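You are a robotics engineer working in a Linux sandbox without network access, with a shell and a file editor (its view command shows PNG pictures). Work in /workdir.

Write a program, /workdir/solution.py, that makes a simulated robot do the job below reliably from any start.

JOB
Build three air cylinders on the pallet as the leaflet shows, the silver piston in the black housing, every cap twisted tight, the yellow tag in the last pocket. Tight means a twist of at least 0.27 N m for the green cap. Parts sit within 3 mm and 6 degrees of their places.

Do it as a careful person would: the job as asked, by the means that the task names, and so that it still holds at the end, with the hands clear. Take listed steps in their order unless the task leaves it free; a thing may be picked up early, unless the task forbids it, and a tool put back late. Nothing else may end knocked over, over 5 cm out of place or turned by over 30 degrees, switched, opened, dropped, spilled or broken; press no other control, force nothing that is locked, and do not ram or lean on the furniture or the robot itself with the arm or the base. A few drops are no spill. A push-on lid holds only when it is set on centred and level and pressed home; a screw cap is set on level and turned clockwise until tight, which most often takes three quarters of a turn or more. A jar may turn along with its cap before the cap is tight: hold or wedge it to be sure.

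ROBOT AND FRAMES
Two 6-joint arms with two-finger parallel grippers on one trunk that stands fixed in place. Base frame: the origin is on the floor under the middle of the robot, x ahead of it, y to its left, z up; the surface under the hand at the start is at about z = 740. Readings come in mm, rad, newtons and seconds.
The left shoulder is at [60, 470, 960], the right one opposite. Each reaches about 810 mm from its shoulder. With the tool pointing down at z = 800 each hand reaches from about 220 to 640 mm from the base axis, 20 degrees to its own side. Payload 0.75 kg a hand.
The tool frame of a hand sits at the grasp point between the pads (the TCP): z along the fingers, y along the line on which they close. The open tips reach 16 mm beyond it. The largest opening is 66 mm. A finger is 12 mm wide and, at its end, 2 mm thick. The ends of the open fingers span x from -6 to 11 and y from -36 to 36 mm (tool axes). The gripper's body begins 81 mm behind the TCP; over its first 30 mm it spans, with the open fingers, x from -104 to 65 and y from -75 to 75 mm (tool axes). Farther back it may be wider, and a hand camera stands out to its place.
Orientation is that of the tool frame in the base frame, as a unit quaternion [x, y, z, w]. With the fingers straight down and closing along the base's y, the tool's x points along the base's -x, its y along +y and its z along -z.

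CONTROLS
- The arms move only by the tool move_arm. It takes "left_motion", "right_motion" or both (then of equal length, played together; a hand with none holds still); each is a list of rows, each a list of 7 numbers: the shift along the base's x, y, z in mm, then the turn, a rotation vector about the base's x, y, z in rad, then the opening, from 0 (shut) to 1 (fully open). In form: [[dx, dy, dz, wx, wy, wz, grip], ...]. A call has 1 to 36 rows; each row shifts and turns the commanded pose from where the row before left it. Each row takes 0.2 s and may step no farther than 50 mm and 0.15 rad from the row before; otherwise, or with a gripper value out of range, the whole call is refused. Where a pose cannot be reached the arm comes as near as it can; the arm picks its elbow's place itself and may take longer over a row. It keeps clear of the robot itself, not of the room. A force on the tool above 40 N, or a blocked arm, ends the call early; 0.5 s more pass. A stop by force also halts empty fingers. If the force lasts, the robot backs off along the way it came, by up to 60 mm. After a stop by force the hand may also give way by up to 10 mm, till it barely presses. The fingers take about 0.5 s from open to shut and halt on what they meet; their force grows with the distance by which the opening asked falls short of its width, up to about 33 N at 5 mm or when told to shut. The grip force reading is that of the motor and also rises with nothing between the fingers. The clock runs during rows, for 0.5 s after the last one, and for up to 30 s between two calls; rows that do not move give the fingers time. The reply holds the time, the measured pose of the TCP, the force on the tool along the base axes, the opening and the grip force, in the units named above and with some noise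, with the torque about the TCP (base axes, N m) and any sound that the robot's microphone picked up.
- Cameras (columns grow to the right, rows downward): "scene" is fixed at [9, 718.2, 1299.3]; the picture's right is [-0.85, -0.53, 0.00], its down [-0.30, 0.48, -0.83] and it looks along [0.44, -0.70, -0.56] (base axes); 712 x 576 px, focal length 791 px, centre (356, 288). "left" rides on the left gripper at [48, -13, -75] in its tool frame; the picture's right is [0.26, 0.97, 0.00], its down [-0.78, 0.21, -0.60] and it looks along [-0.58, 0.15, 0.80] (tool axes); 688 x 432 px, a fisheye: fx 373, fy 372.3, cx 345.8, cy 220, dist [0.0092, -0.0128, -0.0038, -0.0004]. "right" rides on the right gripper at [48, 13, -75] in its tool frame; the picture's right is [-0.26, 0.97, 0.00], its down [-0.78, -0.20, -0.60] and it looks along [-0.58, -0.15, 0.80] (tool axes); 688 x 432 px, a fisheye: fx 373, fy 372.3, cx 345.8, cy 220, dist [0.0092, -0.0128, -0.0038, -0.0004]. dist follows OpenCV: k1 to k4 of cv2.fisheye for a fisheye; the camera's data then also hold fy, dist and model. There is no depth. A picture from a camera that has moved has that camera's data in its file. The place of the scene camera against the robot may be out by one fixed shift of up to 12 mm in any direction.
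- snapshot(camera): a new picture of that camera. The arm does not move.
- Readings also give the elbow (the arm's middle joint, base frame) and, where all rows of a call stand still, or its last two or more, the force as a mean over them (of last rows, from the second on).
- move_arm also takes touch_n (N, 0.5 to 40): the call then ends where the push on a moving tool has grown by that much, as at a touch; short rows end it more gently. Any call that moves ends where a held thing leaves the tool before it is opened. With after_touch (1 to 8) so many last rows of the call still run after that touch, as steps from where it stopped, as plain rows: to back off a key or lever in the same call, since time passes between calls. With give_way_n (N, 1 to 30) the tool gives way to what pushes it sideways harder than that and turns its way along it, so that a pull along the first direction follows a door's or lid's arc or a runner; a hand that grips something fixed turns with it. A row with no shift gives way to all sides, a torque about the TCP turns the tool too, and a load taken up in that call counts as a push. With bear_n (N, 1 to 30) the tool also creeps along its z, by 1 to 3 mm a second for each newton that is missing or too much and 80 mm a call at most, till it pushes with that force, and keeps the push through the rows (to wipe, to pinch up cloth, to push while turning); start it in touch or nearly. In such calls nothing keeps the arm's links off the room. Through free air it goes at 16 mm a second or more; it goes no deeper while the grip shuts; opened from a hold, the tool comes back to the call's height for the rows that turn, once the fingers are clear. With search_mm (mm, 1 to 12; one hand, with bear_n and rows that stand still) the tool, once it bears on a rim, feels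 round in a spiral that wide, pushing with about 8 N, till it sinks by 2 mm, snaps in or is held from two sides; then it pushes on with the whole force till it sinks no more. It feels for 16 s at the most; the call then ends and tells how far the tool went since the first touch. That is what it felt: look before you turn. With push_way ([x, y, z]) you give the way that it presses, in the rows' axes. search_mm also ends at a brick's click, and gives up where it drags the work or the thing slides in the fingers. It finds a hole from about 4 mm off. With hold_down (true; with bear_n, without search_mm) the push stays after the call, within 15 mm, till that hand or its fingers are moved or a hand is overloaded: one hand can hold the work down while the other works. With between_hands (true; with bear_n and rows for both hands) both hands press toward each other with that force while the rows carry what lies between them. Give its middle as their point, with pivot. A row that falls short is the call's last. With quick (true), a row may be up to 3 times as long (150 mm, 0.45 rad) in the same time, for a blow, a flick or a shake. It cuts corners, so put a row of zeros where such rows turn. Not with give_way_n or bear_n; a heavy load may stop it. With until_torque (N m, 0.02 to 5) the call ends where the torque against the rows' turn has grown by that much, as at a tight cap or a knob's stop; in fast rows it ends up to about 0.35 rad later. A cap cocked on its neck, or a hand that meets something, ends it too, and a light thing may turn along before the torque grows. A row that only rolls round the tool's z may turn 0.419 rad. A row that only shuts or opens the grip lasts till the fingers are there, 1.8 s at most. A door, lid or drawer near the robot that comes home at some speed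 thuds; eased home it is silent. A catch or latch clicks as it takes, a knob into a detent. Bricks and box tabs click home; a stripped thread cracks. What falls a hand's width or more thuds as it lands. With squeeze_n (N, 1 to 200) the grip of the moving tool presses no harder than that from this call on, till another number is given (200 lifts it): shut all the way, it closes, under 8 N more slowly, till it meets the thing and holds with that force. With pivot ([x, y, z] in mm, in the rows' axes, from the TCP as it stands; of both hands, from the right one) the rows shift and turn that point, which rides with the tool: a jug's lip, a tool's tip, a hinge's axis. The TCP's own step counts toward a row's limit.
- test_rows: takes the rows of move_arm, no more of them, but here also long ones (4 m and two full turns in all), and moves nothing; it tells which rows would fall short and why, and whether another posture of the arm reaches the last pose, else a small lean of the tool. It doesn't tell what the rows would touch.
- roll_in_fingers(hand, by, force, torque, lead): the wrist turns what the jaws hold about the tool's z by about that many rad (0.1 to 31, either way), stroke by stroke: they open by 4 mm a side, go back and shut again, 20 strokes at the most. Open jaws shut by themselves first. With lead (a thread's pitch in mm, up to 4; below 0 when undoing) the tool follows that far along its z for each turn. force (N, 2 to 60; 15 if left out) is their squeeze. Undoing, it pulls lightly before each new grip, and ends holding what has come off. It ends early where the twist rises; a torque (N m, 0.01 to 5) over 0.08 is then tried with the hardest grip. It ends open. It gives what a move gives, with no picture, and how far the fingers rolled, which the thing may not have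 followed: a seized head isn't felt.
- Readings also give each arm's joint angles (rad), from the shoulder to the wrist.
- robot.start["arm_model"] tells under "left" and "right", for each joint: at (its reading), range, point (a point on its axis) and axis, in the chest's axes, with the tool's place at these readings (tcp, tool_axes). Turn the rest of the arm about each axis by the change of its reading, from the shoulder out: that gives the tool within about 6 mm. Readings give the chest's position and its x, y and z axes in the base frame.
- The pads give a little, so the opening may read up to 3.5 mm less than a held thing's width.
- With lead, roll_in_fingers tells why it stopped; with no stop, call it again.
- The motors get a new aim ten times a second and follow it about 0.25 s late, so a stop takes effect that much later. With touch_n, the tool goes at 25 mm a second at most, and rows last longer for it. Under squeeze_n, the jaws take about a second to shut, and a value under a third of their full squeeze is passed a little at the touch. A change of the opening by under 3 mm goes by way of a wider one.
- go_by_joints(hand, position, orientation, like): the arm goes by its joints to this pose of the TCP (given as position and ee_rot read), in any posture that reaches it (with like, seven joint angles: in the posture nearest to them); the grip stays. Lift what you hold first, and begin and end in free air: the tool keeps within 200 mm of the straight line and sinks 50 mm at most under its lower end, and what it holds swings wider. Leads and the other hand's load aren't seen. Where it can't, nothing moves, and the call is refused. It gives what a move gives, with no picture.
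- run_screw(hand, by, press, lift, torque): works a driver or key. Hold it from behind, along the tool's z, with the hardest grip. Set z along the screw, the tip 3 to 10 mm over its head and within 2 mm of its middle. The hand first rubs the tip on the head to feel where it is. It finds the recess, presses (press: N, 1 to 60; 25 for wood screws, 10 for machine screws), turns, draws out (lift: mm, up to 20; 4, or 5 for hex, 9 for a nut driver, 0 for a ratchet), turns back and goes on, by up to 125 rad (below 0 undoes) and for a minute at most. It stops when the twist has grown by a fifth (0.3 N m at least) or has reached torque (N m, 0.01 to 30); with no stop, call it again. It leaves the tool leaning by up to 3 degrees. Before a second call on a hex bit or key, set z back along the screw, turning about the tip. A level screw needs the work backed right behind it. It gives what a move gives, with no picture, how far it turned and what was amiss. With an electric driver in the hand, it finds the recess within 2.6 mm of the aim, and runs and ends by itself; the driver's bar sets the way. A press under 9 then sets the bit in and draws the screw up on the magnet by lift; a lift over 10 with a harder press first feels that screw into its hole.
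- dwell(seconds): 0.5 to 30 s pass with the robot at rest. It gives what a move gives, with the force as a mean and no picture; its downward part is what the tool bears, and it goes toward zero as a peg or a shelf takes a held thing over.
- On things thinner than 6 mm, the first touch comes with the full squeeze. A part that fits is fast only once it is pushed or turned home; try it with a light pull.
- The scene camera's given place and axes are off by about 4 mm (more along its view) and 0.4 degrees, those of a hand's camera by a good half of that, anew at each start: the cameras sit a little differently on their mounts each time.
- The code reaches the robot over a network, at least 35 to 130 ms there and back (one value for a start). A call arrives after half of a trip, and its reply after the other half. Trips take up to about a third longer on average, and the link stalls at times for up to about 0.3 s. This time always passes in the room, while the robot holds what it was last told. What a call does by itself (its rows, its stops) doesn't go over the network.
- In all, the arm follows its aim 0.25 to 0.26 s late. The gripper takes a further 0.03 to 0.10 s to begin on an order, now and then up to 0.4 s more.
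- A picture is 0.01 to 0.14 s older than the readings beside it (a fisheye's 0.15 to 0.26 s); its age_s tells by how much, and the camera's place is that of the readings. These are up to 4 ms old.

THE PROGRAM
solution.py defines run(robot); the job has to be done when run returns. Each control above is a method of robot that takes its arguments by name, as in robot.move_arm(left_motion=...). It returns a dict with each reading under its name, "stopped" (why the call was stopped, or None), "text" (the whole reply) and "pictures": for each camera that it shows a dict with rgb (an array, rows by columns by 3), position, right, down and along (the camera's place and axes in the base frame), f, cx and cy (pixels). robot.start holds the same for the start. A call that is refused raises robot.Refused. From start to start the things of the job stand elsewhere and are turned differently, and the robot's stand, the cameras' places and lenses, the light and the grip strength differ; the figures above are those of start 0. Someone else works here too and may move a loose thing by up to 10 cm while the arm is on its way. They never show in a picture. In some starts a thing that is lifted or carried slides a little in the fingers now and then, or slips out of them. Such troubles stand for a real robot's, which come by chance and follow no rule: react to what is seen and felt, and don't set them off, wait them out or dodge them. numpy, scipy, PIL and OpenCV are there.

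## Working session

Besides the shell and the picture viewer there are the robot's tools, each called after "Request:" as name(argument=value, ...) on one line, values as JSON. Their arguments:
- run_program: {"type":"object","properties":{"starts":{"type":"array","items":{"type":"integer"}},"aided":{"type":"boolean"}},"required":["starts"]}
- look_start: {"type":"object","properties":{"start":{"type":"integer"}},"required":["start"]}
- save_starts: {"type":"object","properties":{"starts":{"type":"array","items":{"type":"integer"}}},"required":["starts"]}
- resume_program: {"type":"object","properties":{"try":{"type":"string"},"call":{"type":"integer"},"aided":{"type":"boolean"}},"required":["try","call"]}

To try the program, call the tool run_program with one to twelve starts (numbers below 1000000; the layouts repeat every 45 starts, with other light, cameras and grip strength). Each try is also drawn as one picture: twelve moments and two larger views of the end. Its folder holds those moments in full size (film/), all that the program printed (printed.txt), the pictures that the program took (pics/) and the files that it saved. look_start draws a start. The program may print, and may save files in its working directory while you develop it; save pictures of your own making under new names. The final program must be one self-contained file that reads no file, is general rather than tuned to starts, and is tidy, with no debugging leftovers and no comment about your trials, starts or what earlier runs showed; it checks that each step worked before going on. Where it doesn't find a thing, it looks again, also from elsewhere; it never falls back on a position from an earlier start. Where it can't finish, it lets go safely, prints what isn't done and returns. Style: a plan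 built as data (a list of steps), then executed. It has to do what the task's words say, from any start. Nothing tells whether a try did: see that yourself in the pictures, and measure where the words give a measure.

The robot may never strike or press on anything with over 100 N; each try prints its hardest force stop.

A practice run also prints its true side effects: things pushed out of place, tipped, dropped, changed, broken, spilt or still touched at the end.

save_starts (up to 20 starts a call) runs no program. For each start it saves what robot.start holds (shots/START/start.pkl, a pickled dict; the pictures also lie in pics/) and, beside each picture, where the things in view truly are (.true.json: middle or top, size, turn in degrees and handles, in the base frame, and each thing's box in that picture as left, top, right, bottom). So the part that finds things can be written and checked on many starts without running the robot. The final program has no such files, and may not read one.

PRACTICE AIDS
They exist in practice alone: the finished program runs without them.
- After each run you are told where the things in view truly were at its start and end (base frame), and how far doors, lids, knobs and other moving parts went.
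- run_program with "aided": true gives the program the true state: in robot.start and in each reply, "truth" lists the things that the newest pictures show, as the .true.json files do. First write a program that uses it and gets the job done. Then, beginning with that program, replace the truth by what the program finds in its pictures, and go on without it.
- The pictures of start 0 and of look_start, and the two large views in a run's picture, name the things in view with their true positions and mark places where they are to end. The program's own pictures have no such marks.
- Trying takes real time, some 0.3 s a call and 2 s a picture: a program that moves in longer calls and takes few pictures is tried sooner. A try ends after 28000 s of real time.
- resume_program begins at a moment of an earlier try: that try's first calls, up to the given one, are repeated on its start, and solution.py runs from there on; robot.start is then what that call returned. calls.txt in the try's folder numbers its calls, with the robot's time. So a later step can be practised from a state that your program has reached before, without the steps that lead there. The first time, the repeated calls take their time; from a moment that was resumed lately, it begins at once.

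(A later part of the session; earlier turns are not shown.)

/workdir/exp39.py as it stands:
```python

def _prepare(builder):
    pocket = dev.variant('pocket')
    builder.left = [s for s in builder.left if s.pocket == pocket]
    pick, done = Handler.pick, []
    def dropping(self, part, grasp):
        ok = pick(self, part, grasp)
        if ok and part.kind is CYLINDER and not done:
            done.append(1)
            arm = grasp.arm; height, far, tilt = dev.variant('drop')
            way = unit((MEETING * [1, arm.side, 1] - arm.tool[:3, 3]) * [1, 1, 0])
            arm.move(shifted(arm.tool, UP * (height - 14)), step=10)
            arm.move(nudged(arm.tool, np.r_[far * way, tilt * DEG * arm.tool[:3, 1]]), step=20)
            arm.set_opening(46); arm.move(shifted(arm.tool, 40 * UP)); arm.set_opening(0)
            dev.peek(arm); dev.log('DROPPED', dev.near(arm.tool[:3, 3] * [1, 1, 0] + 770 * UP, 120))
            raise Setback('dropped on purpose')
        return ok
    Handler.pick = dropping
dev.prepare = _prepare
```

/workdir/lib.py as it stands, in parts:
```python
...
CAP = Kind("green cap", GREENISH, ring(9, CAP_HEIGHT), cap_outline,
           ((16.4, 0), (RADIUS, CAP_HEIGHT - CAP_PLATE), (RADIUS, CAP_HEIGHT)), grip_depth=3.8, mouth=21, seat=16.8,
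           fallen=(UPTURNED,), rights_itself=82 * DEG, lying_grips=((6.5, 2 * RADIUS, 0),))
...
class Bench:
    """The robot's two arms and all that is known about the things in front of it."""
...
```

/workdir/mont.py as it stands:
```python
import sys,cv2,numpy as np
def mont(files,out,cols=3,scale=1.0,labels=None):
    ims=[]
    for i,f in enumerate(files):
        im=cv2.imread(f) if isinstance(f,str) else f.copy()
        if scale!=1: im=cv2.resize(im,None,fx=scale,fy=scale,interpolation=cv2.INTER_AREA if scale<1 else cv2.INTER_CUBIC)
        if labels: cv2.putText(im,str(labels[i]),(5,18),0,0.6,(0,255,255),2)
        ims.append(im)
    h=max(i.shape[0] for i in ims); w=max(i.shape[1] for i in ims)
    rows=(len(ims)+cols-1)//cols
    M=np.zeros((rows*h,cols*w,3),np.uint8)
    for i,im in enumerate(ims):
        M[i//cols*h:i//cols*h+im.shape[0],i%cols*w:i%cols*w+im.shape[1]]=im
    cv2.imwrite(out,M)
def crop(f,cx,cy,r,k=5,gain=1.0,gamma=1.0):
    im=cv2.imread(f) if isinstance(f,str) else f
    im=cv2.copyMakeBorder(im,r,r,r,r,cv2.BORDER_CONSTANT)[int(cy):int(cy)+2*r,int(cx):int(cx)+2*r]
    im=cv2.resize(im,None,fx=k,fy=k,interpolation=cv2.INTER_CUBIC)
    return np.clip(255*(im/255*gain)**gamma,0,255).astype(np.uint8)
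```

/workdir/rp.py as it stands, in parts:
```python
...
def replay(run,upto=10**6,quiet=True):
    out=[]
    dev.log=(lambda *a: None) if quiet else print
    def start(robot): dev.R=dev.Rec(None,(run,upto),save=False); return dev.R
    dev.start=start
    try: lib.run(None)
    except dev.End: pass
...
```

Request:
run_program(starts=[2,3,6,7,8,11,12,14], aided=true)

```text
start 2: the program ran to its end; ended at 383 s after 247 calls; force stops 0; side effects: none; picture: runs/039_start2/film.png
truly, at the start (base frame, mm): assembly pallet middle [425.0, 19.0, 757.0], turned -18.0 degrees; red housing middle [264.0, 2.0, 752.0], turned -120.0 degrees; black piston middle [277.0, -186.0, 750.0], turned 125.0 degrees; bronze spring middle [305.0, -137.0, 762.0], turned -84.0 degrees; black housing middle [243.0, -71.0, 752.0], turned -82.0 degrees; silver piston middle [324.0, -106.0, 750.0], turned 20.0 degrees; bronze spring middle [457.0, -198.0, 748.0], turned -18.0 degrees; silver housing middle [409.0, 240.0, 752.0], turned 172.0 degrees; black piston middle [266.0, 108.0, 750.0], turned -23.0 degrees; bronze spring middle [273.0, 69.0, 748.0], turned 26.0 degrees; yellow data tag middle [204.0, 130.0, 749.0], turned -96.0 degrees; green cap middle [323.0, 158.0, 765.0], turned -91.0 degrees; green cap middle [395.0, 157.0, 765.0], turned -91.0 degrees; green cap middle [467.0, 155.0, 765.0], turned -91.0 degrees; piston holder middle [340.0, -145.0, 750.0], turned -90.0 degrees; cap holder middle [395.0, 157.0, 752.0], turned -91.0 degrees
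truly, at the end (base frame, mm): assembly pallet middle [424.0, 21.0, 757.0], turned -18.0 degrees; red housing middle [378.0, 71.0, 783.0], turned -120.0 degrees; black piston middle [277.0, -186.0, 750.0], turned 125.0 degrees; bronze spring middle [305.0, -137.0, 762.0], turned -84.0 degrees; black housing middle [243.0, -71.0, 752.0], turned -82.0 degrees; silver piston middle [324.0, -106.0, 750.0], turned 20.0 degrees; bronze spring middle [457.0, -198.0, 748.0], turned -18.0 degrees; silver housing middle [409.0, 240.0, 752.0], turned 172.0 degrees; black piston middle [378.0, 71.0, 784.0], turned -15.0 degrees; bronze spring middle [379.0, 71.0, 786.0], turned 23.0 degrees; yellow data tag middle [204.0, 130.0, 749.0], turned -96.0 degrees; green cap middle [323.0, 158.0, 765.0], turned -91.0 degrees; green cap middle [395.0, 157.0, 765.0], turned -91.0 degrees; green cap middle [378.0, 71.0, 796.0], turned -121.0 degrees; red t-shirt middle [433.0, 368.0, 764.0]; piston holder middle [340.0, -145.0, 750.0], turned -90.0 degrees
tighten the cylinder (back left pocket): dropped on purpose

start 3: the program ran to its end; ended at 713 s after 383 calls; force stops 0; side effects: none; picture: runs/039_start3/film.png
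truly, at the start (base frame, mm): assembly pallet middle [421.0, -45.0, 757.0], turned -86.0 degrees; red housing middle [435.0, 192.0, 752.0], turned 164.0 degrees; black piston middle [320.0, -123.0, 750.0], turned -121.0 degrees; bronze spring middle [536.0, -201.0, 748.0], turned -22.0 degrees; black housing middle [257.0, -130.0, 752.0], turned -91.0 degrees; silver piston middle [492.0, -259.0, 750.0], turned -138.0 degrees; bronze spring middle [518.0, 13.0, 748.0], turned -26.0 degrees; silver housing middle [274.0, -51.0, 752.0], turned 124.0 degrees; black piston middle [447.0, -202.0, 764.0], turned 53.0 degrees; bronze spring middle [542.0, -62.0, 748.0], turned -1.0 degrees; yellow data tag middle [244.0, 49.0, 749.0], turned -125.0 degrees; green cap middle [359.0, 100.0, 765.0], turned -93.0 degrees; green cap middle [431.0, 96.0, 765.0], turned -93.0 degrees; green cap middle [503.0, 93.0, 765.0], turned -93.0 degrees; piston holder middle [374.0, -209.0, 750.0], turned -96.0 degrees; cap holder middle [431.0, 96.0, 752.0], turned -93.0 degrees
truly, at the end (base frame, mm): assembly pallet middle [421.0, -45.0, 757.0], turned -86.0 degrees; red housing middle [435.0, 192.0, 752.0], turned 164.0 degrees; black housing middle [256.0, -131.0, 752.0], turned -89.0 degrees; silver piston middle [492.0, -259.0, 750.0], turned -138.0 degrees; bronze spring middle [518.0, 13.0, 748.0], turned -26.0 degrees; silver housing middle [286.0, -91.0, 752.0], turned 47.0 degrees; black piston middle [447.0, -202.0, 764.0], turned 53.0 degrees; bronze spring middle [542.0, -62.0, 748.0], turned -1.0 degrees; yellow data tag middle [244.0, 49.0, 749.0], turned -125.0 degrees; green cap middle [198.0, -46.0, 744.0], turned 49.0 degrees; green cap middle [431.0, 96.0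, 765.0], turned -93.0 degrees; green cap middle [503.0, 93.0, 765.0], turned -93.0 degrees; red t-shirt middle [483.0, 318.0, 764.0]; piston holder middle [374.0, -209.0, 750.0], turned -96.0 degrees; cap holder middle [431.0, 96.0, 752.0], turned -93.0 degrees
tighten the cylinder (front right pocket): dropped on purpose
tighten the cylinder (front right pocket): it has fallen apart
fit the silver housing (front right pocket): no silver housing could be taken where one had been seen
fit the silver housing (front right pocket): no silver housing could be taken where one had been seen
fit the silver housing (front right pocket): no silver housing could be taken where one had been seen
fit the silver housing (front right pocket): no silver housing could be taken where one had been seen
fit the silver housing (front right pocket): no silver housing could be taken where one had been seen
fit the silver housing (front right pocket): no silver housing could be taken where one had been seen
fit the silver housing (front right pocket): no silver housing could be taken where one had been seen
fit the silver housing (front right pocket): no silver housing could be taken where one had been seen
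not done: fit the silver housing (front right pocket)
not done: refit the black piston (front right pocket)
not done: refit the spring (front right pocket)
not done: fit the green cap (front right pocket)
not done: tighten the cylinder (front right pocket)

start 6: the program ran to its end; ended at 1210 s after 602 calls; force stops 0; side effects: none; picture: runs/039_start6/film.png
truly, at the start (base frame, mm): assembly pallet middle [474.0, -2.0, 757.0], turned 141.0 degrees; red housing middle [302.0, 65.0, 752.0], turned 179.0 degrees; black piston middle [297.0, -190.0, 764.0], turned -13.0 degrees; bronze spring middle [566.0, -133.0, 748.0], turned -162.0 degrees; black housing middle [291.0, -64.0, 752.0], turned -1.0 degrees; silver piston middle [386.0, -205.0, 750.0], turned 31.0 degrees; bronze spring middle [544.0, 124.0, 748.0], turned 14.0 degrees; silver housing middle [412.0, 250.0, 752.0], turned -12.0 degrees; black piston middle [478.0, -187.0, 764.0], turned 116.0 degrees; bronze spring middle [370.0, -168.0, 762.0], turned -128.0 degrees; yellow data tag middle [330.0, 245.0, 749.0], turned -114.0 degrees; green cap middle [328.0, 159.0, 765.0], turned -91.0 degrees; green cap middle [400.0, 158.0, 765.0], turned -91.0 degrees; green cap middle [472.0, 156.0, 765.0], turned -91.0 degrees; cap holder middle [400.0, 158.0, 752.0], turned -91.0 degrees; piston holder middle [389.0, -172.0, 750.0], turned -90.0 degrees
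truly, at the end (base frame, mm): assembly pallet middle [474.0, -2.0, 757.0], turned 141.0 degrees; red housing middle [223.0, 62.0, 752.0], turned -155.0 degrees; black piston middle [297.0, -190.0, 764.0], turned -13.0 degrees; black housing middle [291.0, -64.0, 752.0], turned -1.0 degrees; silver piston middle [386.0, -205.0, 750.0], turned 31.0 degrees; bronze spring middle [544.0, 124.0, 748.0], turned 14.0 degrees; silver housing middle [412.0, 250.0, 752.0], turned -12.0 degrees; bronze spring middle [370.0, -168.0, 762.0], turned -128.0 degrees; yellow data tag middle [330.0, 245.0, 749.0], turned -114.0 degrees; green cap middle [328.0, 159.0, 765.0], turned -91.0 degrees; green cap middle [400.0, 158.0, 765.0], turned -91.0 degrees; green cap middle [352.0, -108.0, 744.0], turned 147.0 degrees; red t-shirt middle [483.0, 368.0, 764.0]; piston holder middle [389.0, -172.0, 750.0], turned -90.0 degrees; cap holder middle [400.0, 158.0, 752.0], turned -91.0 degrees
tighten the cylinder (back left pocket): dropped on purpose
tighten the cylinder (back left pocket): it has fallen apart
fit the red housing (back left pocket): no red housing could be taken where one had been seen
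fit the red housing (back left pocket): no red housing could be taken where one had been seen
fit the red housing (back left pocket): no red housing could be taken where one had been seen
fit the red housing (back left pocket): no red housing could be taken where one had been seen
fit the red housing (back left pocket): no red housing could be taken where one had been seen
fit the red housing (back left pocket): no red housing could be taken where one had been seen
fit the red housing (back left pocket): no red housing could be taken where one had been seen
fit the red housing (back left pocket): no red housing could be taken where one had been seen
not done: fit the red housing (back left pocket)
not done: refit the black piston (back left pocket)
not done: refit the spring (back left pocket)
not done: fit the green cap (back left pocket)
not done: tighten the cylinder (back left pocket)

start 7: the program ran to its end; ended at 400 s after 249 calls; force stops 0; side effects: none; picture: runs/039_start7/film.png
truly, at the start (base frame, mm): assembly pallet middle [430.0, 7.0, 757.0], turned -93.0 degrees; red housing middle [550.0, -28.0, 752.0], turned 53.0 degrees; black piston middle [331.0, 19.0, 750.0], turned -12.0 degrees; bronze spring middle [332.0, 101.0, 748.0], turned -93.0 degrees; black housing middle [266.0, 63.0, 752.0], turned 64.0 degrees; silver piston middle [423.0, -202.0, 750.0], turned 155.0 degrees; bronze spring middle [565.0, -104.0, 748.0], turned 56.0 degrees; silver housing middle [248.0, -24.0, 752.0], turned -82.0 degrees; black piston middle [289.0, -190.0, 750.0], turned 12.0 degrees; bronze spring middle [334.0, -136.0, 762.0], turned 3.0 degrees; yellow data tag middle [565.0, 70.0, 749.0], turned 120.0 degrees; green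 cap middle [313.0, 160.0, 765.0], turned -76.0 degrees; green cap middle [383.0, 178.0, 765.0], turned -76.0 degrees; green cap middle [453.0, 195.0, 765.0], turned -76.0 degrees; piston holder middle [390.0, -145.0, 750.0], turned -90.0 degrees; cap holder middle [383.0, 178.0, 752.0], turned -76.0 degrees
truly, at the end (base frame, mm): assembly pallet middle [430.0, 7.0, 757.0], turned -93.0 degrees; black piston middle [331.0, 19.0, 750.0], turned -12.0 degrees; bronze spring middle [332.0, 101.0, 748.0], turned -93.0 degrees; black housing middle [462.0, -54.0, 783.0], turned 92.0 degrees; silver housing middle [248.0, -24.0, 752.0], turned -82.0 degrees; black piston middle [289.0, -190.0, 750.0], turned 12.0 degrees; bronze spring middle [334.0, -136.0, 762.0], turned 3.0 degrees; yellow data tag middle [565.0, 70.0, 749.0], turned 120.0 degrees; green cap middle [313.0, 160.0, 765.0], turned -76.0 degrees; green cap middle [462.0, -54.0, 796.0], turned -29.0 degrees; red t-shirt middle [483.0, 368.0, 764.0]; cap holder middle [383.0, 178.0, 752.0], turned -76.0 degrees; piston holder middle [390.0, -145.0, 750.0], turned -90.0 degrees
tighten the cylinder (back right pocket): dropped on purpose

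start 8: the program ran to its end; ended at 393 s after 254 calls; force stops 0; side effects: none; picture: runs/039_start8/film.png
truly, at the start (base frame, mm): assembly pallet middle [450.0, 113.0, 757.0], turned -92.0 degrees; red housing middle [302.0, 123.0, 752.0], turned -100.0 degrees; black piston middle [290.0, -29.0, 750.0], turned 46.0 degrees; bronze spring middle [564.0, -56.0, 748.0], turned 10.0 degrees; black housing middle [238.0, 47.0, 752.0], turned -74.0 degrees; silver piston middle [512.0, -3.0, 750.0], turned -25.0 degrees; bronze spring middle [340.0, 186.0, 748.0], turned -157.0 degrees; silver housing middle [228.0, 149.0, 752.0], turned -78.0 degrees; black piston middle [442.0, -43.0, 764.0], turned -48.0 degrees; bronze spring middle [342.0, 51.0, 748.0], turned -101.0 degrees; yellow data tag middle [267.0, 267.0, 749.0], turned -84.0 degrees; green cap middle [396.0, 275.0, 765.0], turned -73.0 degrees; green cap middle [465.0, 295.0, 765.0], turned -73.0 degrees; green cap middle [534.0, 316.0, 765.0], turned -73.0 degrees; cap holder middle [465.0, 295.0, 752.0], turned -73.0 degrees; red t-shirt middle [483.0, 468.0, 764.0]
truly, at the end (base frame, mm): assembly pallet middle [450.0, 113.0, 757.0], turned -92.0 degrees; red housing middle [486.0, 172.0, 783.0], turned -99.0 degrees; black piston middle [487.0, 172.0, 784.0], turned 53.0 degrees; bronze spring middle [564.0, -56.0, 748.0], turned 10.0 degrees; black housing middle [238.0, 47.0, 752.0], turned -74.0 degrees; silver piston middle [512.0, -3.0, 750.0], turned -25.0 degrees; bronze spring middle [340.0, 186.0, 748.0], turned -157.0 degrees; silver housing middle [228.0, 149.0, 752.0], turned -78.0 degrees; black piston middle [442.0, -43.0, 764.0], turned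 -48.0 degrees; yellow data tag middle [267.0, 267.0, 749.0], turned -84.0 degrees; green cap middle [396.0, 275.0, 765.0], turned -73.0 degrees; green cap middle [486.0, 172.0, 796.0], turned -98.0 degrees; green cap middle [534.0, 316.0, 765.0], turned -73.0 degrees; red t-shirt middle [483.0, 468.0, 764.0]; cap holder middle [465.0, 295.0, 752.0], turned -73.0 degrees; white breadboard middle [560.0, -573.0, 746.0], turned -90.0 degrees
tighten the cylinder (back left pocket): dropped on purpose

start 11: the program ran to its end; ended at 390 s after 246 calls; force stops 0; side effects: none; picture: runs/039_start11/film.png
truly, at the start (base frame, mm): assembly pallet middle [430.0, 10.0, 757.0], turned -90.0 degrees; red housing middle [329.0, -8.0, 752.0], turned 13.0 degrees; black piston middle [387.0, -200.0, 750.0], turned 124.0 degrees; bronze spring middle [541.0, 112.0, 748.0], turned 105.0 degrees; black housing middle [229.0, -65.0, 752.0], turned -88.0 degrees; silver piston middle [456.0, -130.0, 764.0], turned 48.0 degrees; bronze spring middle [562.0, -35.0, 748.0], turned 103.0 degrees; silver housing middle [265.0, 58.0, 752.0], turned -74.0 degrees; black piston middle [525.0, -48.0, 750.0], turned -96.0 degrees; bronze spring middle [306.0, 112.0, 748.0], turned 174.0 degrees; yellow data tag middle [253.0, 171.0, 749.0], turned -92.0 degrees; green cap middle [329.0, 176.0, 765.0], turned -86.0 degrees; green cap middle [401.0, 181.0, 765.0], turned -86.0 degrees; green cap middle [473.0, 187.0, 765.0], turned -86.0 degrees; cap holder middle [401.0, 181.0, 752.0], turned -86.0 degrees; red t-shirt middle [483.0, 368.0, 764.0]
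truly, at the end (base frame, mm): assembly pallet middle [427.0, 11.0, 757.0], turned -91.0 degrees; red housing middle [329.0, -8.0, 752.0], turned 13.0 degrees; black housing middle [229.0, -65.0, 752.0], turned -88.0 degrees; silver piston middle [456.0, -130.0, 764.0], turned 48.0 degrees; bronze spring middle [562.0, -35.0, 748.0], turned 103.0 degrees; silver housing middle [390.0, -48.0, 783.0], turned -10.0 degrees; black piston middle [525.0, -48.0, 750.0], turned -96.0 degrees; bronze spring middle [306.0, 112.0, 748.0], turned 174.0 degrees; yellow data tag middle [253.0, 171.0, 749.0], turned -92.0 degrees; green cap middle [329.0, 176.0, 765.0], turned -86.0 degrees; green cap middle [390.0, -48.0, 796.0], turned -11.0 degrees; green cap middle [472.0, 187.0, 765.0], turned -86.0 degrees; red t-shirt middle [483.0, 368.0, 764.0]; cap holder middle [401.0, 181.0, 752.0], turned -86.0 degrees; piston holder middle [406.0, -139.0, 750.0], turned -92.0 degrees
tighten the cylinder (front right pocket): dropped on purpose

start 12: the program ran to its end; ended at 597 s after 420 calls; force stops 0; side effects: none; picture: runs/039_start12/film.png
truly, at the start (base frame, mm): assembly pallet middle [436.0, -93.0, 757.0], turned -93.0 degrees; red housing middle [324.0, -104.0, 752.0], turned -72.0 degrees; black piston middle [454.0, -300.0, 750.0], turned -50.0 degrees; bronze spring middle [536.0, -35.0, 748.0], turned -163.0 degrees; black housing middle [246.0, -161.0, 752.0], turned -84.0 degrees; silver piston middle [309.0, -176.0, 750.0], turned 2.0 degrees; bronze spring middle [550.0, -181.0, 748.0], turned -10.0 degrees; silver housing middle [259.0, -96.0, 752.0], turned -102.0 degrees; black piston middle [336.0, -41.0, 750.0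], turned -165.0 degrees; bronze spring middle [536.0, -78.0, 748.0], turned 35.0 degrees; yellow data tag middle [292.0, 33.0, 749.0], turned -82.0 degrees; green cap middle [369.0, 48.0, 765.0], turned -81.0 degrees; green cap middle [440.0, 60.0, 765.0], turned -81.0 degrees; green cap middle [511.0, 71.0, 765.0], turned -81.0 degrees; cap holder middle [440.0, 60.0, 752.0], turned -81.0 degrees; piston holder middle [390.0, -245.0, 750.0], turned -90.0 degrees
truly, at the end (base frame, mm): assembly pallet middle [435.0, -94.0, 757.0], turned -94.0 degrees; red housing middle [324.0, -104.0, 752.0], turned -72.0 degrees; black piston middle [454.0, -300.0, 750.0], turned -50.0 degrees; black housing middle [465.0, -156.0, 783.0], turned -85.0 degrees; silver housing middle [259.0, -96.0, 752.0], turned -102.0 degrees; black piston middle [336.0, -41.0, 750.0], turned -165.0 degrees; yellow data tag middle [292.0, 33.0, 749.0], turned -82.0 degrees; green cap middle [465.0, -156.0, 796.0], turned 2.0 degrees; green cap middle [511.0, 71.0, 765.0], turned -81.0 degrees; piston holder middle [390.0, -245.0, 750.0], turned -90.0 degrees; red t-shirt middle [483.0, 268.0, 764.0]
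fit the silver piston (back right pocket): no silver piston could be taken where one had been seen
tighten the cylinder (back right pocket): dropped on purpose
the cap turns but does not take; trying again
the cap turns but does not take; trying again

start 14: the program ran to its end; ended at 688 s after 378 calls; force stops 0; side effects: none; picture: runs/039_start14/film.png
truly, at the start (base frame, mm): assembly pallet middle [430.0, -40.0, 757.0], turned -90.0 degrees; red housing middle [563.0, -111.0, 752.0], turned 90.0 degrees; black piston middle [332.0, 44.0, 750.0], turned 6.0 degrees; bronze spring middle [563.0, -56.0, 748.0], turned 173.0 degrees; black housing middle [322.0, -15.0, 752.0], turned -161.0 degrees; silver piston middle [423.0, -204.0, 764.0], turned 74.0 degrees; bronze spring middle [570.0, -171.0, 748.0], turned -165.0 degrees; silver housing middle [235.0, -14.0, 752.0], turned -67.0 degrees; black piston middle [326.0, -100.0, 750.0], turned -27.0 degrees; bronze spring middle [304.0, -235.0, 762.0], turned -161.0 degrees; yellow data tag middle [264.0, 148.0, 749.0], turned -124.0 degrees; green cap middle [368.0, 133.0, 765.0], turned -71.0 degrees; green cap middle [436.0, 156.0, 765.0], turned -71.0 degrees; green cap middle [504.0, 179.0, 765.0], turned -71.0 degrees; piston holder middle [384.0, -216.0, 750.0], turned -88.0 degrees; cap holder middle [436.0, 156.0, 752.0], turned -71.0 degrees
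truly, at the end (base frame, mm): assembly pallet middle [430.0, -41.0, 757.0], turned -89.0 degrees; red housing middle [563.0, -111.0, 752.0], turned 90.0 degrees; black piston middle [332.0, 44.0, 750.0], turned 6.0 degrees; bronze spring middle [563.0, -56.0, 748.0], turned 173.0 degrees; black housing middle [321.0, -15.0, 752.0], turned -160.0 degrees; silver piston middle [423.0, -204.0, 764.0], turned 74.0 degrees; bronze spring middle [570.0, -171.0, 748.0], turned -165.0 degrees; silver housing middle [311.0, -72.0, 760.0], turned -52.0 degrees; black piston middle [337.0, -44.0, 751.0], turned -116.0 degrees; yellow data tag middle [264.0, 148.0, 749.0], turned -124.0 degrees; green cap middle [367.0, 133.0, 765.0], turned -71.0 degrees; green cap middle [349.0, -18.0, 757.0], turned 124.0 degrees; green cap middle [504.0, 179.0, 765.0], turned -71.0 degrees; piston holder middle [384.0, -216.0, 750.0], turned -88.0 degrees; red t-shirt middle [483.0, 318.0, 764.0]; cap holder middle [435.0, 156.0, 752.0], turned -71.0 degrees
tighten the cylinder (front right pocket): dropped on purpose
tighten the cylinder (front right pocket): it has fallen apart
fit the silver housing (front right pocket): no silver housing could be taken where one had been seen
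fit the silver housing (front right pocket): no silver housing could be taken where one had been seen
fit the silver housing (front right pocket): no silver housing could be taken where one had been seen
fit the silver housing (front right pocket): no silver housing could be taken where one had been seen
fit the silver housing (front right pocket): no silver housing could be taken where one had been seen
fit the silver housing (front right pocket): no silver housing could be taken where one had been seen
fit the silver housing (front right pocket): no silver housing could be taken where one had been seen
fit the silver housing (front right pocket): no silver housing could be taken where one had been seen
not done: fit the silver housing (front right pocket)
not done: refit the black piston (front right pocket)
not done: refit the spring (front right pocket)
not done: fit the green cap (front right pocket)
not done: tighten the cylinder (front right pocket)
```

```bash
cd /workdir; for s in 3 6 14; do echo "##### $s"; grep -A70 DROPPED runs/039_start$s/log.txt | grep -v "^  pocket\|^  capped" | cut -c1-230 | head -48; done
```

```text
##### 3
DROPPED assembly pallet [421, -45, 757] y-86.0 t0 | black piston [285, -91, 751] y-73.0 t180 | bronze spring [285, -92, 748] y-175.0 t180 | black housing [256, -131, 752] y-89.0 t0 | silver housing [286, -91, 752] y47.0 t180
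149 SETBACK dropped on purpose
loose
===== tighten the cylinder (front right pocket) call 170 sim 274 real 590
loose 
  green cap [429.42  94.72 765.  ] tilt 0 0.87 
  green cap [501.44  91.9  765.  ] tilt 0 0.85 
  green cap [198.65 -47.57 744.  ] tilt 0 0.64 
  silver housing [ 389.11 -108.12  787.5 ] tilt 180 0.43 
  black piston [ 446.1 -203.4  764.5] tilt 0 0.86 
  spring [517.5   12.57 748.5 ] tilt 0 0.74 
  spring [541.99 -63.   748.5 ] tilt 0 0.65
192 SETBACK it has fallen apart
===== clear the green cap (front right pocket) call 192 sim 311 real 664
===== clear the black piston (front right pocket) call 192 sim 311 real 664
===== clear the spring (front right pocket) call 192 sim 311 real 664
===== fit the silver housing (front right pocket) call 192 sim 311 real 664
192 plan silver housing 12.0 right [120.  40. -60. -30.] [285. -33. 740.]
 sight silver housing 0.06 (array([ 393.18, -117.06,  787.5 ]), array([ 4.06, -8.94,  0.  ]), 0) 
 sight silver housing 0.14 (array([ 401.3 , -120.31,  794.9 ]), array([ 12.19, -12.19,   7.4 ]), 90) 
loose 
  silver housing [380.56  10.11 787.5 ] tilt 180 0.41
216 SETBACK no silver housing could be taken where one had been seen
===== fit the silver housing (front right pocket) call 216 sim 371 real 751
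216 plan silver housing 11.9 right [ 15.  30. 120. -40.] [312. -87. 740.]
 sight silver housing 0.08 (array([380.56,   9.3 , 787.5 ]), array([ 0.  , -0.81,  0.  ]), 0) 
 sight silver housing 0.27 (array([374.06,   8.48, 794.9 ]), array([-6.5 , -1.62,  7.4 ]), 90) 
loose
240 SETBACK no silver housing could be taken where one had been seen
===== fit the silver housing (front right pocket) call 240 sim 421 real 832
loose 
  silver housing [378.63  12.43 759.9 ] tilt 90 0.44
262 SETBACK no silver housing could be taken where one had been seen
===== fit the silver housing (front right pocket) call 262 sim 460 real 893
262 no plan silver housing
 sight silver housing 0.01 (array([388.38,  22.99, 752.5 ]), array([ 9.75, 10.56, -7.4 ]), 0) 
 sight silver housing 0.26 (array([379.44,  14.06, 759.9 ]), array([0.81, 1.62, 0.  ]), 90) 
loose 
  silver housing [379.81   9.99 787.5 ] tilt 180 0.25
286 SETBACK no silver housing could be taken where one had been seen
===== fit the silver housing (front right pocket) call 286 sim 505 real 960
286 plan silver housing 12.0 right [120.  40. -60. -30.] [285. -33. 740.]
 sight silver housing 0.07 (array([379.81,  14.05, 787.5 ]), array([0.  , 4.06, 0.  ]), 0) 
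 sight silver housing 0.18 (array([380.62,  12.43, 787.5 ]), array([0.81, 2.44, 0.  ]), 180) 
loose 
  silver housing [ 388.47 -108.03  787.5 ] tilt 180 0.25
310 SETBACK no silver housing could be taken where one had been seen
===== fit the silver housing (front right pocket) call 310 sim 553 real 1032
##### 6
DROPPED assembly pallet [474, -2, 757] y141.0 t0 | red housing [422, -96, 760] y141.0 t90 | bronze spring [400, -127, 747] y120.0 t90 | black piston [404, -126, 748] y138.0 t104 | green cap [352, -108, 744] y147.0 t0
146 SETBACK dropped on purpose
loose
===== tighten the cylinder (back left pocket) call 167 sim 280 real 610
loose 
  green cap [ 354.91 -105.    744.  ] tilt 0 0.89 
  green cap [402.9 161.7 765. ] tilt 0 0.87 
  green cap [331.24 162.11 765.  ] tilt 0 0.84 
  red housing [425.14 -92.57 759.9 ] tilt 90 0.77 
  black piston [ 298.5 -187.5  764.5] tilt 0 0.81 
  black piston [486.77 -81.92 744.07] tilt 124 0.41 
  spring [ 371.12 -165.    762.5 ] tilt 0 0.87 
  spring [ 402.   -123.57  747.5 ] tilt 90 0.64 
  spring [548.48 126.   748.5 ] tilt 0 0.64
189 SETBACK it has fallen apart
===== clear the green cap (back left pocket) call 189 sim 317 real 688
===== clear the black piston (back left pocket) call 189 sim 317 real 688
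===== clear the spring (back left pocket) call 189 sim 317 real 688
===== fit the red housing (back left pocket) call 189 sim 317 real 688
189 plan red housing 15.7 right [ 45. -10.   0.  50.] [348.  66. 740.]
 sight red housing 0.07 (array([421.08, -96.63, 752.5 ]), array([-4.06, -4.06, -7.4 ]), 0) red housing [422, -96, 760] y141.0 t90
 sight red housing 0.46 (array([424.33, -93.38, 759.9 ]), array([-0.81, -0.81,  0.  ]), 90) red housing [422, -96, 760] y141.0 t90
  refine 62 68 [ 1.57 -1.04 -0.61 -0.59  0.54  5.82] [424.95 -93.57 759.12]
  refine 57 74 [ 0.15  0.22 -0.03  1.07 -0.86  0.42] [425.03 -93.29 759.39]
196  pick error [-0.88 -0.89 -1.31] opening 50.0
197  shut 38.6 [16.38 -0.16  8.7 ]
  held red housing 0.41 54 54 [-0.7  -0.37  0.47  0.06  1.11  0.04] [15.67 -0.53  9.17]
202  set down [0.22 1.2  0.1 ] tilt 20 [-10.3  -4.5   7.7]
207 plan red housing 2.0 right [60. 20. 60. 20.] None
 sight red housing 0.28 (array([ 554.38, -107.31,  752.5 ]), array([-0.81,  3.25, -0.  ]), 0) red housing [551, -110, 752] y136.0 t180
 sight red housing 0.00 False red housing [551, -110, 752] y136.0 t180
loose 
  red housing [ 553.85 -107.6   752.5 ] tilt 180 0.52
230 SETBACK no red housing could be taken where one had been seen
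===== fit the red housing (back left pocket) call 230 sim 403 real 813
230 plan red housing 12.0 right [ 90.  40. -60. -40.] [303.  30. 740.]
 sight red housing 0.25 (array([ 553.85, -108.41,  752.5 ]), array([ 0.  , -0.81,  0.  ]), 0) red housing [551, -110, 752] y136.0 t180
 sight red housing 0.75 (array([ 553.85, -106.79,  752.5 ]), array([0.  , 0.81, 0.  ]), 180) red housing [551, -110, 752] y136.0 t180
  refine 73 74 [ 0.16  1.76 -1.26 -1.16  0.23  0.  ] [ 553.97 -105.28  751.24]
  refine 52 52 [-0.38 -1.64  0.83  1.96 -0.33 -0.  ] [ 553.66 -106.5   752.07]
238  pick error [-0.12 -0.86 -1.61] opening 57.4
239  shut 38.8 [-2.47 -0.23  4.61]
  held red housing 0.55 50 53 [-1.86 -0.07  0.64  0.19  1.07 -0.24] [-4.34 -0.3   5.25]
244  set down [-0.07  0.77 -0.79] tilt 101 [-4.3 -4.3  5. ]
249 plan red housing 16.8 left [-60.75  20.    60.   -40.  ] [348.  66. 740.]
 sight red housing 0.18 (array([313.82,  25.82, 752.5 ]), array([ 8.94, -0.81, -7.4 ]), 0) red housing [309, 27, 760] y29.0 t90
 sight red housing 0.73 (array([310.57,  29.07, 759.9 ]), array([5.69, 2.44, 0.  ]), 90) red housing [309, 27, 760] y29.0 t90
  refine 74 74 [ 1.92 -0.85 -2.68 -0.9  -0.49 -1.37] [312.23  28.07 757.45]
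##### 14
DROPPED assembly pallet [430, -41, 757] y-89.0 t0 | black piston [332, 44, 750] y6.0 t0 | black housing [321, -15, 752] y-160.0 t0 | silver housing [311, -72, 760] y-52.0 t90 | black piston [337, -44, 751] y-116.0 t180 | bronze sp
148 SETBACK dropped on purpose
loose
===== tighten the cylinder (front right pocket) call 169 sim 275 real 612
loose 
  green cap [368.37 134.77 765.  ] tilt 0 0.89 
  green cap [504.7  180.65 765.  ] tilt 0 0.86 
  silver housing [396.11 -98.92 787.5 ] tilt 180 0.42 
  black piston [333.98  45.98 750.5 ] tilt 0 0.89 
  spring [564.44 -54.44 748.5 ] tilt 0 0.73 
  spring [ 571.5  -168.52  748.5 ] tilt 0 0.63
191 SETBACK it has fallen apart
===== clear the green cap (front right pocket) call 191 sim 312 real 694
===== clear the black piston (front right pocket) call 191 sim 312 real 694
===== clear the spring (front right pocket) call 191 sim 312 real 694
===== fit the silver housing (front right pocket) call 191 sim 312 real 694
191 plan silver housing 12.0 right [120.  40. -60. -30.] [249.  48. 740.]
 sight silver housing 0.12 (array([ 385.55, -106.24,  787.5 ]), array([-10.56,  -7.31,   0.  ]), 0) 
 sight silver housing 0.17 (array([ 391.24, -105.42,  787.5 ]), array([-4.88, -6.5 ,  0.  ]), 180) 
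loose 
  silver housing [395.88  19.5  787.5 ] tilt 180 0.41
215 SETBACK no silver housing could be taken where one had been seen
===== fit the silver housing (front right pocket) call 215 sim 377 real 785
215 plan silver housing 12.0 right [120.  40. -60. -30.] [249.  48. 740.]
 sight silver housing 0.05 (array([396.69,  19.5 , 787.5 ]), array([0.81, 0.  , 0.  ]), 0) 
 sight silver housing 0.12 (array([396.69,  16.25, 787.5 ]), array([ 0.81, -3.25,  0.  ]), 180) 
loose
239 SETBACK no silver housing could be taken where one had been seen
===== fit the silver housing (front right pocket) call 239 sim 423 real 859
loose 
  silver housing [396.84 -98.95 787.5 ] tilt 180 0.25
261 SETBACK no silver housing could be taken where one had been seen
===== fit the silver housing (front right pocket) call 261 sim 460 real 921
261 plan silver housing 12.0 right [-45.  30. -60. -40.] [249.  48. 740.]
 sight silver housing 0.07 (array([409.03, -86.76, 787.5 ]), array([12.19, 12.19,  0.  ]), 0) 
 sight silver housing 0.26 (array([383.84, -87.58, 794.9 ]), array([-13.  ,  11.38,   7.4 ]), 90) 
loose
285 SETBACK no silver housing could be taken where one had been seen
===== fit the silver housing (front right pocket) call 285 sim 507 real 992
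loose 
  silver housing [395.45 -98.85 787.5 ] tilt 180 0.15
307 SETBACK no silver housing could be taken where one had been seen
===== fit the silver housing (front right pocket) call 307 sim 542 real 1047
307 plan silver housing 12.0 right [150.  30. -60. -40.] [249.  48. 740.]
 sight silver housing 0.09 (array([390.57, -89.1 , 787.5 ]), array([-4.88,  9.75,  0.  ]), 0) 
 sight silver housing 0.16 (array([ 408.45, -111.04,  794.9 ]), array([ 13.  , -12.19,   7.4 ]), 90) 
loose 
  silver housing [395.22  19.51 787.5 ] tilt 180 0.24
```

```bash
cd /workdir; grep -A400 DROPPED runs/039_start6/log.txt | grep -v "^  pocket\|^  capped" | cut -c1-200 | sed -n 49,125p; grep -A12 DROPPED runs/039_start12/log.txt | cut -c1-250;  grep -B3 -A14 "SETBACK no silver" runs/039_start12/log.txt | cut -c1-200
```

```text
252 plan red housing 12.3 right [118.62  30.   180.   -40.  ] [402. -69. 740.]
 sight red housing 0.22 (array([308.98,  37.82, 752.5 ]), array([-3.25,  9.75, -4.95]), 0) red housing [309, 27, 760] y29.0 t90
 sight red housing 0.75 (array([312.23,  29.7 , 759.9 ]), array([0.  , 1.62, 2.45]), 90) red housing [309, 27, 760] y29.0 t90
  refine 71 74 [-0.74  1.69 -2.3   0.94  0.53 -0.78] [311.64  31.47 757.84]
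255 plan red housing 16.7 left [-60.78  20.    60.   -40.  ] [348.  66. 740.]
 sight red housing 0.21 (array([306.77,  36.35, 752.5 ]), array([-4.88,  4.88, -5.34]), 0) red housing [309, 27, 760] y29.0 t90
 sight red housing 0.75 (array([311.64,  29.03, 759.9 ]), array([ 0.  , -2.44,  2.06]), 90) red housing [309, 27, 760] y29.0 t90
  refine 71 74 [ 0.84 -1.15 -2.2  -1.18 -0.65 -1.38] [312.21  27.74 758.  ]
258 plan red housing 12.3 right [118.61  30.   180.   -40.  ] [402. -69. 740.]
 sight red housing 0.22 (array([308.96,  37.49, 752.5 ]), array([-3.25,  9.75, -5.5 ]), 0) red housing [309, 27, 760] y29.0 t90
 sight red housing 0.75 (array([312.21,  29.37, 759.9 ]), array([0.  , 1.62, 1.9 ]), 90) red housing [309, 27, 760] y29.0 t90
  refine 73 74 [-1.05  1.99 -2.44  1.    0.55 -1.58] [311.46  31.52 757.71]
loose 
  red housing [312.23  29.44 759.9 ] tilt 90 0.50
282 SETBACK no red housing could be taken where one had been seen
===== fit the red housing (back left pocket) call 282 sim 515 real 965
282 plan red housing 24.6 left [-60.   0.  -0.  -0.] [303.  30. 740.]
 sight red housing 0.14 (array([308.98,  30.25, 752.5 ]), array([-3.25,  0.81, -7.4 ]), 0) red housing [309, 27, 760] y29.0 t90
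 sight red housing 0.72 (array([310.61,  29.44, 759.9 ]), array([-1.62,  0.  ,  0.  ]), 90) red housing [309, 27, 760] y29.0 t90
  refine 72 74 [ 0.65 -0.74 -2.7  -0.12 -0.06 -1.15] [311.47  28.82 757.17]
  refine 60 74 [ 0.2  -0.27  0.79 -0.08 -0.04  0.05] [311.66  28.54 757.94]
289  pick error [-0.73  0.83 -2.96] opening 48.8
290  shut 37.2 [-11.2    0.03   4.51]
  held red housing 0.44 111 150 [-0.35  0.42 -0.78  0.    0.5   0.04] [-11.55   0.44   3.73]
295  set down [-0.27  0.78 -1.46] tilt 90 [-5.4  8.8  8.7]
300 plan red housing 12.0 right [   0.07   40.   -180.    -40.  ] [402. -69. 740.]
 sight red housing 0.23 (array([294.89,  30.  , 752.5 ]), array([-8.12,  0.  , -7.4 ]), 0) red housing [299, 27, 760] y91.0 t90
 sight red housing 0.76 (array([303.82,  30.  , 759.9 ]), array([ 0.81,  0.  , -0.  ]), 90) red housing [299, 27, 760] y91.0 t90
  refine 71 74 [ 1.05 -0.13 -1.02  0.   -0.2   0.47] [304.88  29.97 758.92]
303 plan red housing 12.6 left [  0.47 -30.     0.    40.  ] [303.  30. 740.]
 sight red housing 0.12 (array([302.44,  29.16, 752.5 ]), array([-2.44, -0.81, -6.42]), 0) red housing [299, 27, 760] y91.0 t90
 sight red housing 0.71 (array([301.63,  29.16, 759.9 ]), array([-3.25, -0.81,  0.98]), 90) red housing [299, 27, 760] y91.0 t90
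  refine 69 74 [-0.6   0.17 -2.11  0.   -0.31  0.57] [301.03  29.21 757.72]
306 plan red housing 12.5 right [  0.58  30.   180.   -40.  ] [402. -69. 740.]
 sight red housing 0.42 (array([291.28,  30.02, 752.5 ]), array([-9.75,  0.81, -5.22]), 0) red housing [299, 27, 760] y91.0 t90
  refine 62 194 [ 1.56 -0.15 -2.32 -0.02  0.01  0.  ] [292.84  29.87 750.18]
 sight red housing 0.75 (array([302.65,  30.02, 759.9 ]), array([9.81, 0.15, 9.72]), 90) red housing [299, 27, 760] y91.0 t90
  refine 71 74 [ 1.86 -0.46 -1.82  0.03 -1.72  0.95] [304.51  29.76 758.45]
309 plan red housing 12.3 left [  0.95 -30.    -0.    40.  ] [303.  30. 740.]
 sight red housing 0.12 (array([302.07,  29.76, 752.5 ]), array([-2.44,  0.  , -5.95]), 0) red housing [299, 27, 760] y91.0 t90
 sight red housing 0.71 (array([301.26,  29.76, 759.9 ]), array([-3.25,  0.  ,  1.45]), 90) red housing [299, 27, 760] y91.0 t90
  refine 72 74 [-0.34 -0.29 -2.3   0.   -0.31  0.44] [300.91  29.58 757.67]
  refine 57 70 [ 0.13 -0.34  1.31 -0.01  0.52  0.38] [301.05  29.32 758.87]
317  pick error [-0.53  1.22 -1.08] opening 66.3
318  shut 38.6 [15.7  -0.22 12.95]
  held red housing 0.41 42 44 [-0.54  0.58 -0.15 -0.13 -0.28  1.87] [15.16  0.37 12.8 ]
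323  set down [ 0.65 -1.33 -0.26] tilt 19 [-4.2  6.8  8.5]
328 plan red housing 0.9 right [15. 10. 45. 10.] None
 sight red housing 0.24 (array([309.05,  31.82, 752.5 ]), array([11.38,  1.62, -0.  ]), 0) red housing [306, 29, 752] y26.0 t180
 sight red housing 0.00 False red housing [306, 29, 752] y26.0 t180
loose 
  red housing [309.33  31.19 752.5 ] tilt 180 0.23
352 SETBACK no red housing could be taken where one had been seen
===== fit the red housing (back left pocket) call 352 sim 652 real 1149
352 plan red housing 12.5 right [ -0.  40. -60. -30.] [303.  30. 740.]
 sight red housing 0.26 (array([308.52,  32.01, 752.5 ]), array([-0.81,  0.81,  0.  ]), 0) red housing [306, 29, 752] y26.0 t180
 sight red housing 0.75 (array([310.15,  31.19, 752.5 ]), array([0.81, 0.  , 0.  ]), 180) red housing [306, 29, 752] y26.0 t180
  refine 74 74 [ 1.67  0.2  -1.2   0.05  1.38 -0.  ] [311.51  31.4  751.3 ]
  refine 52 66 [-0.98  0.56  0.52 -0.26 -1.4  -0.  ] [310.83  31.9  751.82]
361  pick error [-0.26 -3.66 -4.07] opening 58.8
362  shut 39.0 [-4.3   0.08  2.76]
  held red housing 0.53 48 53 [-0.27 -0.33 -0.39 -0.01  0.11  0.02] [-4.57 -0.26  2.37]
367  set down [ 1.64 -0.52 -1.16] tilt 110 [-2.9 -5.2  6.3]
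372 plan red housing 16.6 left [-59.66  20.    60.   -40.  ] [348.  66. 740.]
 sight red housing 0.20 (array([306.95,  29.76, 752.5 ]), array([ 0. ,  6.5, -7.4]), 0) red housing [308, 21, 760] y31.0 t90
 sight red housing 0.75 (array([311.01,  23.26, 759.9 ]), array([4.06, 0.  , 0.  ]), 90) red housing [308, 21, 760] y31.0 t90
  refine 74 74 [ 1.07 -1.44 -2.01 -0.84 -0.5   0.69] [312.21  21.9  758.11]
375 plan red housing 12.8 right [120.69  30.   180.   -40.  ] [402. -69. 740.]
 sight red housing 0.22 (array([308.15,  30.84, 752.5 ]), array([-4.06,  8.94, -5.61]), 0) red housing [308, 21, 760] y31.0 t90
 sight red housing 0.75 (array([311.4 ,  23.52, 759.9 ]), array([-0.81,  1.62,  1.79]), 90) red housing [308, 21, 760] y31.0 t90
  refine 72 74 [-0.22  1.75 -1.95  0.86  0.51  0.67] [311.05  25.19 758.17]
378 plan red housing 16.4 left [-59.33  20.    60.   -40.  ] [348.  66. 740.]
 sight red housing 0.22 (array([306.18,  30.07, 752.5 ]), array([-4.88,  4.88, -5.67]), 0) red housing [308, 21, 760] y31.0 t90
 sight red housing 0.75 (array([311.05,  22.76, 759.9 ]), array([ 0.  , -2.44,  1.73]), 90) red housing [308, 21, 760] y31.0 t90
  refine 73 74 [ 0.79 -0.88 -1.68 -0.82 -0.48  0.54] [311.94  21.94 758.43]
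381 plan red housing 12.6 right [120.55  30.   180.   -40.  ] [402. -69. 740.]
 sight red housing 0.22 (array([308.69,  31.69, 752.5 ]), array([-3.25,  9.75, -5.93]), 0) red housing [308, 21, 760] y31.0 t90
DROPPED assembly pallet [435, -94, 757] y-93.0 t0 | red housing [324, -104, 752] y-72.0 t0 | black housing [388, -93, 787] y-85.0 t0 | silver piston [387, -94, 788] y-9.0 t0 | bronze spring [388, -93, 790] y81.0 t0 | black piston [336, -41, 750] y-16
186 SETBACK dropped on purpose
loose 
  cylinder [390.91 -94.95 789.4 ] tilt 0 0.70
===== tighten the cylinder (back right pocket) call 208 sim 338 real 691
208 plan cylinder 0.5 right [15.  0. 15.  0.] None
 sight cylinder 0.64 (array([391.72, -94.14, 789.4 ]), array([0.81, 0.81, 0.  ]), 0) black housing [388, -93, 787] y-85.0 t0 | silver piston [387, -94, 788] y-9.0 t0 | bronze spring [388, -93, 790] y81.0 t0 | green cap [388, -94, 803] y-26.0 t5
  capped 0.72 74 76 [-2.06 -0.59  2.94 -4.63  1.16  0.  ] THETA 1 dz 16 tilt 0 5 housing yaw -85.0
  refine 74 76 [-1.93 -0.08  2.92  0.    0.    0.  ] [389.79 -94.23 792.32]
  capped 0.73 73 76 [ 0.17 -0.26  0.03 -4.39  1.66  0.  ] THETA 1 dz 16 tilt 0 5 housing yaw -85.0
  refine 73 76 [0.35 0.22 0.   0.   0.   0.  ] [390.13 -94.01 792.33]
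220  pick error [0.72 0.8  2.16] opening 55.0
221  shut 38.6 [ 4.35  0.01 28.45]
 sight silver piston 0.00 False 
loose 
  silver piston [ 311.41 -176.41  750.5 ] tilt 0 0.50
76 SETBACK no silver piston could be taken where one had been seen
===== fit the silver piston (back right pocket) call 76 sim 140 real 396
76 plan silver piston 0.1 right [15.  0. 15.  0.] None
 sight silver piston 0.34 (array([ 310.59, -175.59,  750.5 ]), array([-0.81,  0.81,  0.  ]), 0) silver piston [309, -176, 750] y2.0 t0
  refine 46 81 [ 0.1  -0.49  0.01  0.02 -0.   -0.  ] [ 310.69 -176.09  750.51]
  refine 46 82 [ 0.44  0.08  0.01  0.03 -0.01  0.  ] [ 311.13 -176.01  750.52]
88  pick error [-1.18 -0.63 -0.4 ] opening 19.9
89  shut 6.7 [ 2.76  0.04 30.09]
  pocket (43, 49) 0.44 90 152 [ 0.74  0.97 -0.29] [437.01 -93.92 266.9 ]
  held silver piston 0.11 10 19 [-0.21 -0.01  0.    0.   -0.04  0.  ] [ 2.55  0.03 30.09]
  lined True [ 0.15 -0.26  0.  ]
  sunk [-0.4  -0.78 -1.49] [2.4 0.9 3.6] lean -1
102  check silver piston (32, 37) 0.46 107 171 [-0.48 -0.23  0.32 -1.01  2.45 -0.  ] 1.00 black housing [467, -154, 783] y-85.0 t0 | silver piston [467, -155, 784] y2.0 t0
RESULT True black housing [467, -154, 783] y-85.0 t0 | silver piston [467, -155, 784] y2.0 t0
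===== fit the spring (back right pocket) call 102 sim 194 real 459
```

```bash
cd /workdir; cp exp39.py exp39_keep.py; cat > t19.py <<'E'
from rp import *
import lib,sys,pickle,json
run=sys.argv[1]
var=eval([l for l in open(f'runs/{run}/log.txt') if l.startswith('VARIANT')][0][8:])
dev.VAR=var
exec(open('exp39_keep.py').read(),lib.__dict__)
real=Bench.note_parts; calls=[]
def hook(self,views,kinds):
    if CAP in kinds and len(kinds)==4:
        for v in views: v.arm=None
        real(self,views,[])
        pickle.dump(dict(views=[{k:x for k,x in vars(v).items() if k not in('screens','slopes','colour')} for v in views],leaflet=self.leaflet,holders=[vars(h) for h in self.holders],state=self.calibration.state,loose=[(p.kind.name,p.frame,p.level,p.score) for p in self.loose],wanted=[k.name for k in self.wanted],kinds=[k.name for k in kinds]),open(f'v/apart_{run}.pkl','wb'))
        raise dev.End()
    real(self,views,kinds)
Bench.note_parts=hook
replay(run)
E
(python3 t19.py 039_start3 & python3 t19.py 039_start14; wait); python3 t19.py 039_start6; ls -la v/apart*; grep DROPPED runs/039_start14/log.txt
```

```text
tighten the cylinder (front right pocket): dropped on purpose
tighten the cylinder (front right pocket): dropped on purpose
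tighten the cylinder (back left pocket): dropped on purpose
-rw-r--r-- 1 agent agent 11898892 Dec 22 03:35 v/apart_039_start14.pkl
-rw-r--r-- 1 agent agent 11898892 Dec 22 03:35 v/apart_039_start3.pkl
-rw-r--r-- 1 agent agent 11898892 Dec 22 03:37 v/apart_039_start6.pkl
DROPPED assembly pallet [430, -41, 757] y-89.0 t0 | black piston [332, 44, 750] y6.0 t0 | black housing [321, -15, 752] y-160.0 t0 | silver housing [311, -72, 760] y-52.0 t90 | black piston [337, -44, 751] y-116.0 t180 | bronze spring [339, -44, 748] y41.0 t180 | green cap [349, -18, 757] y124.0 t58
```

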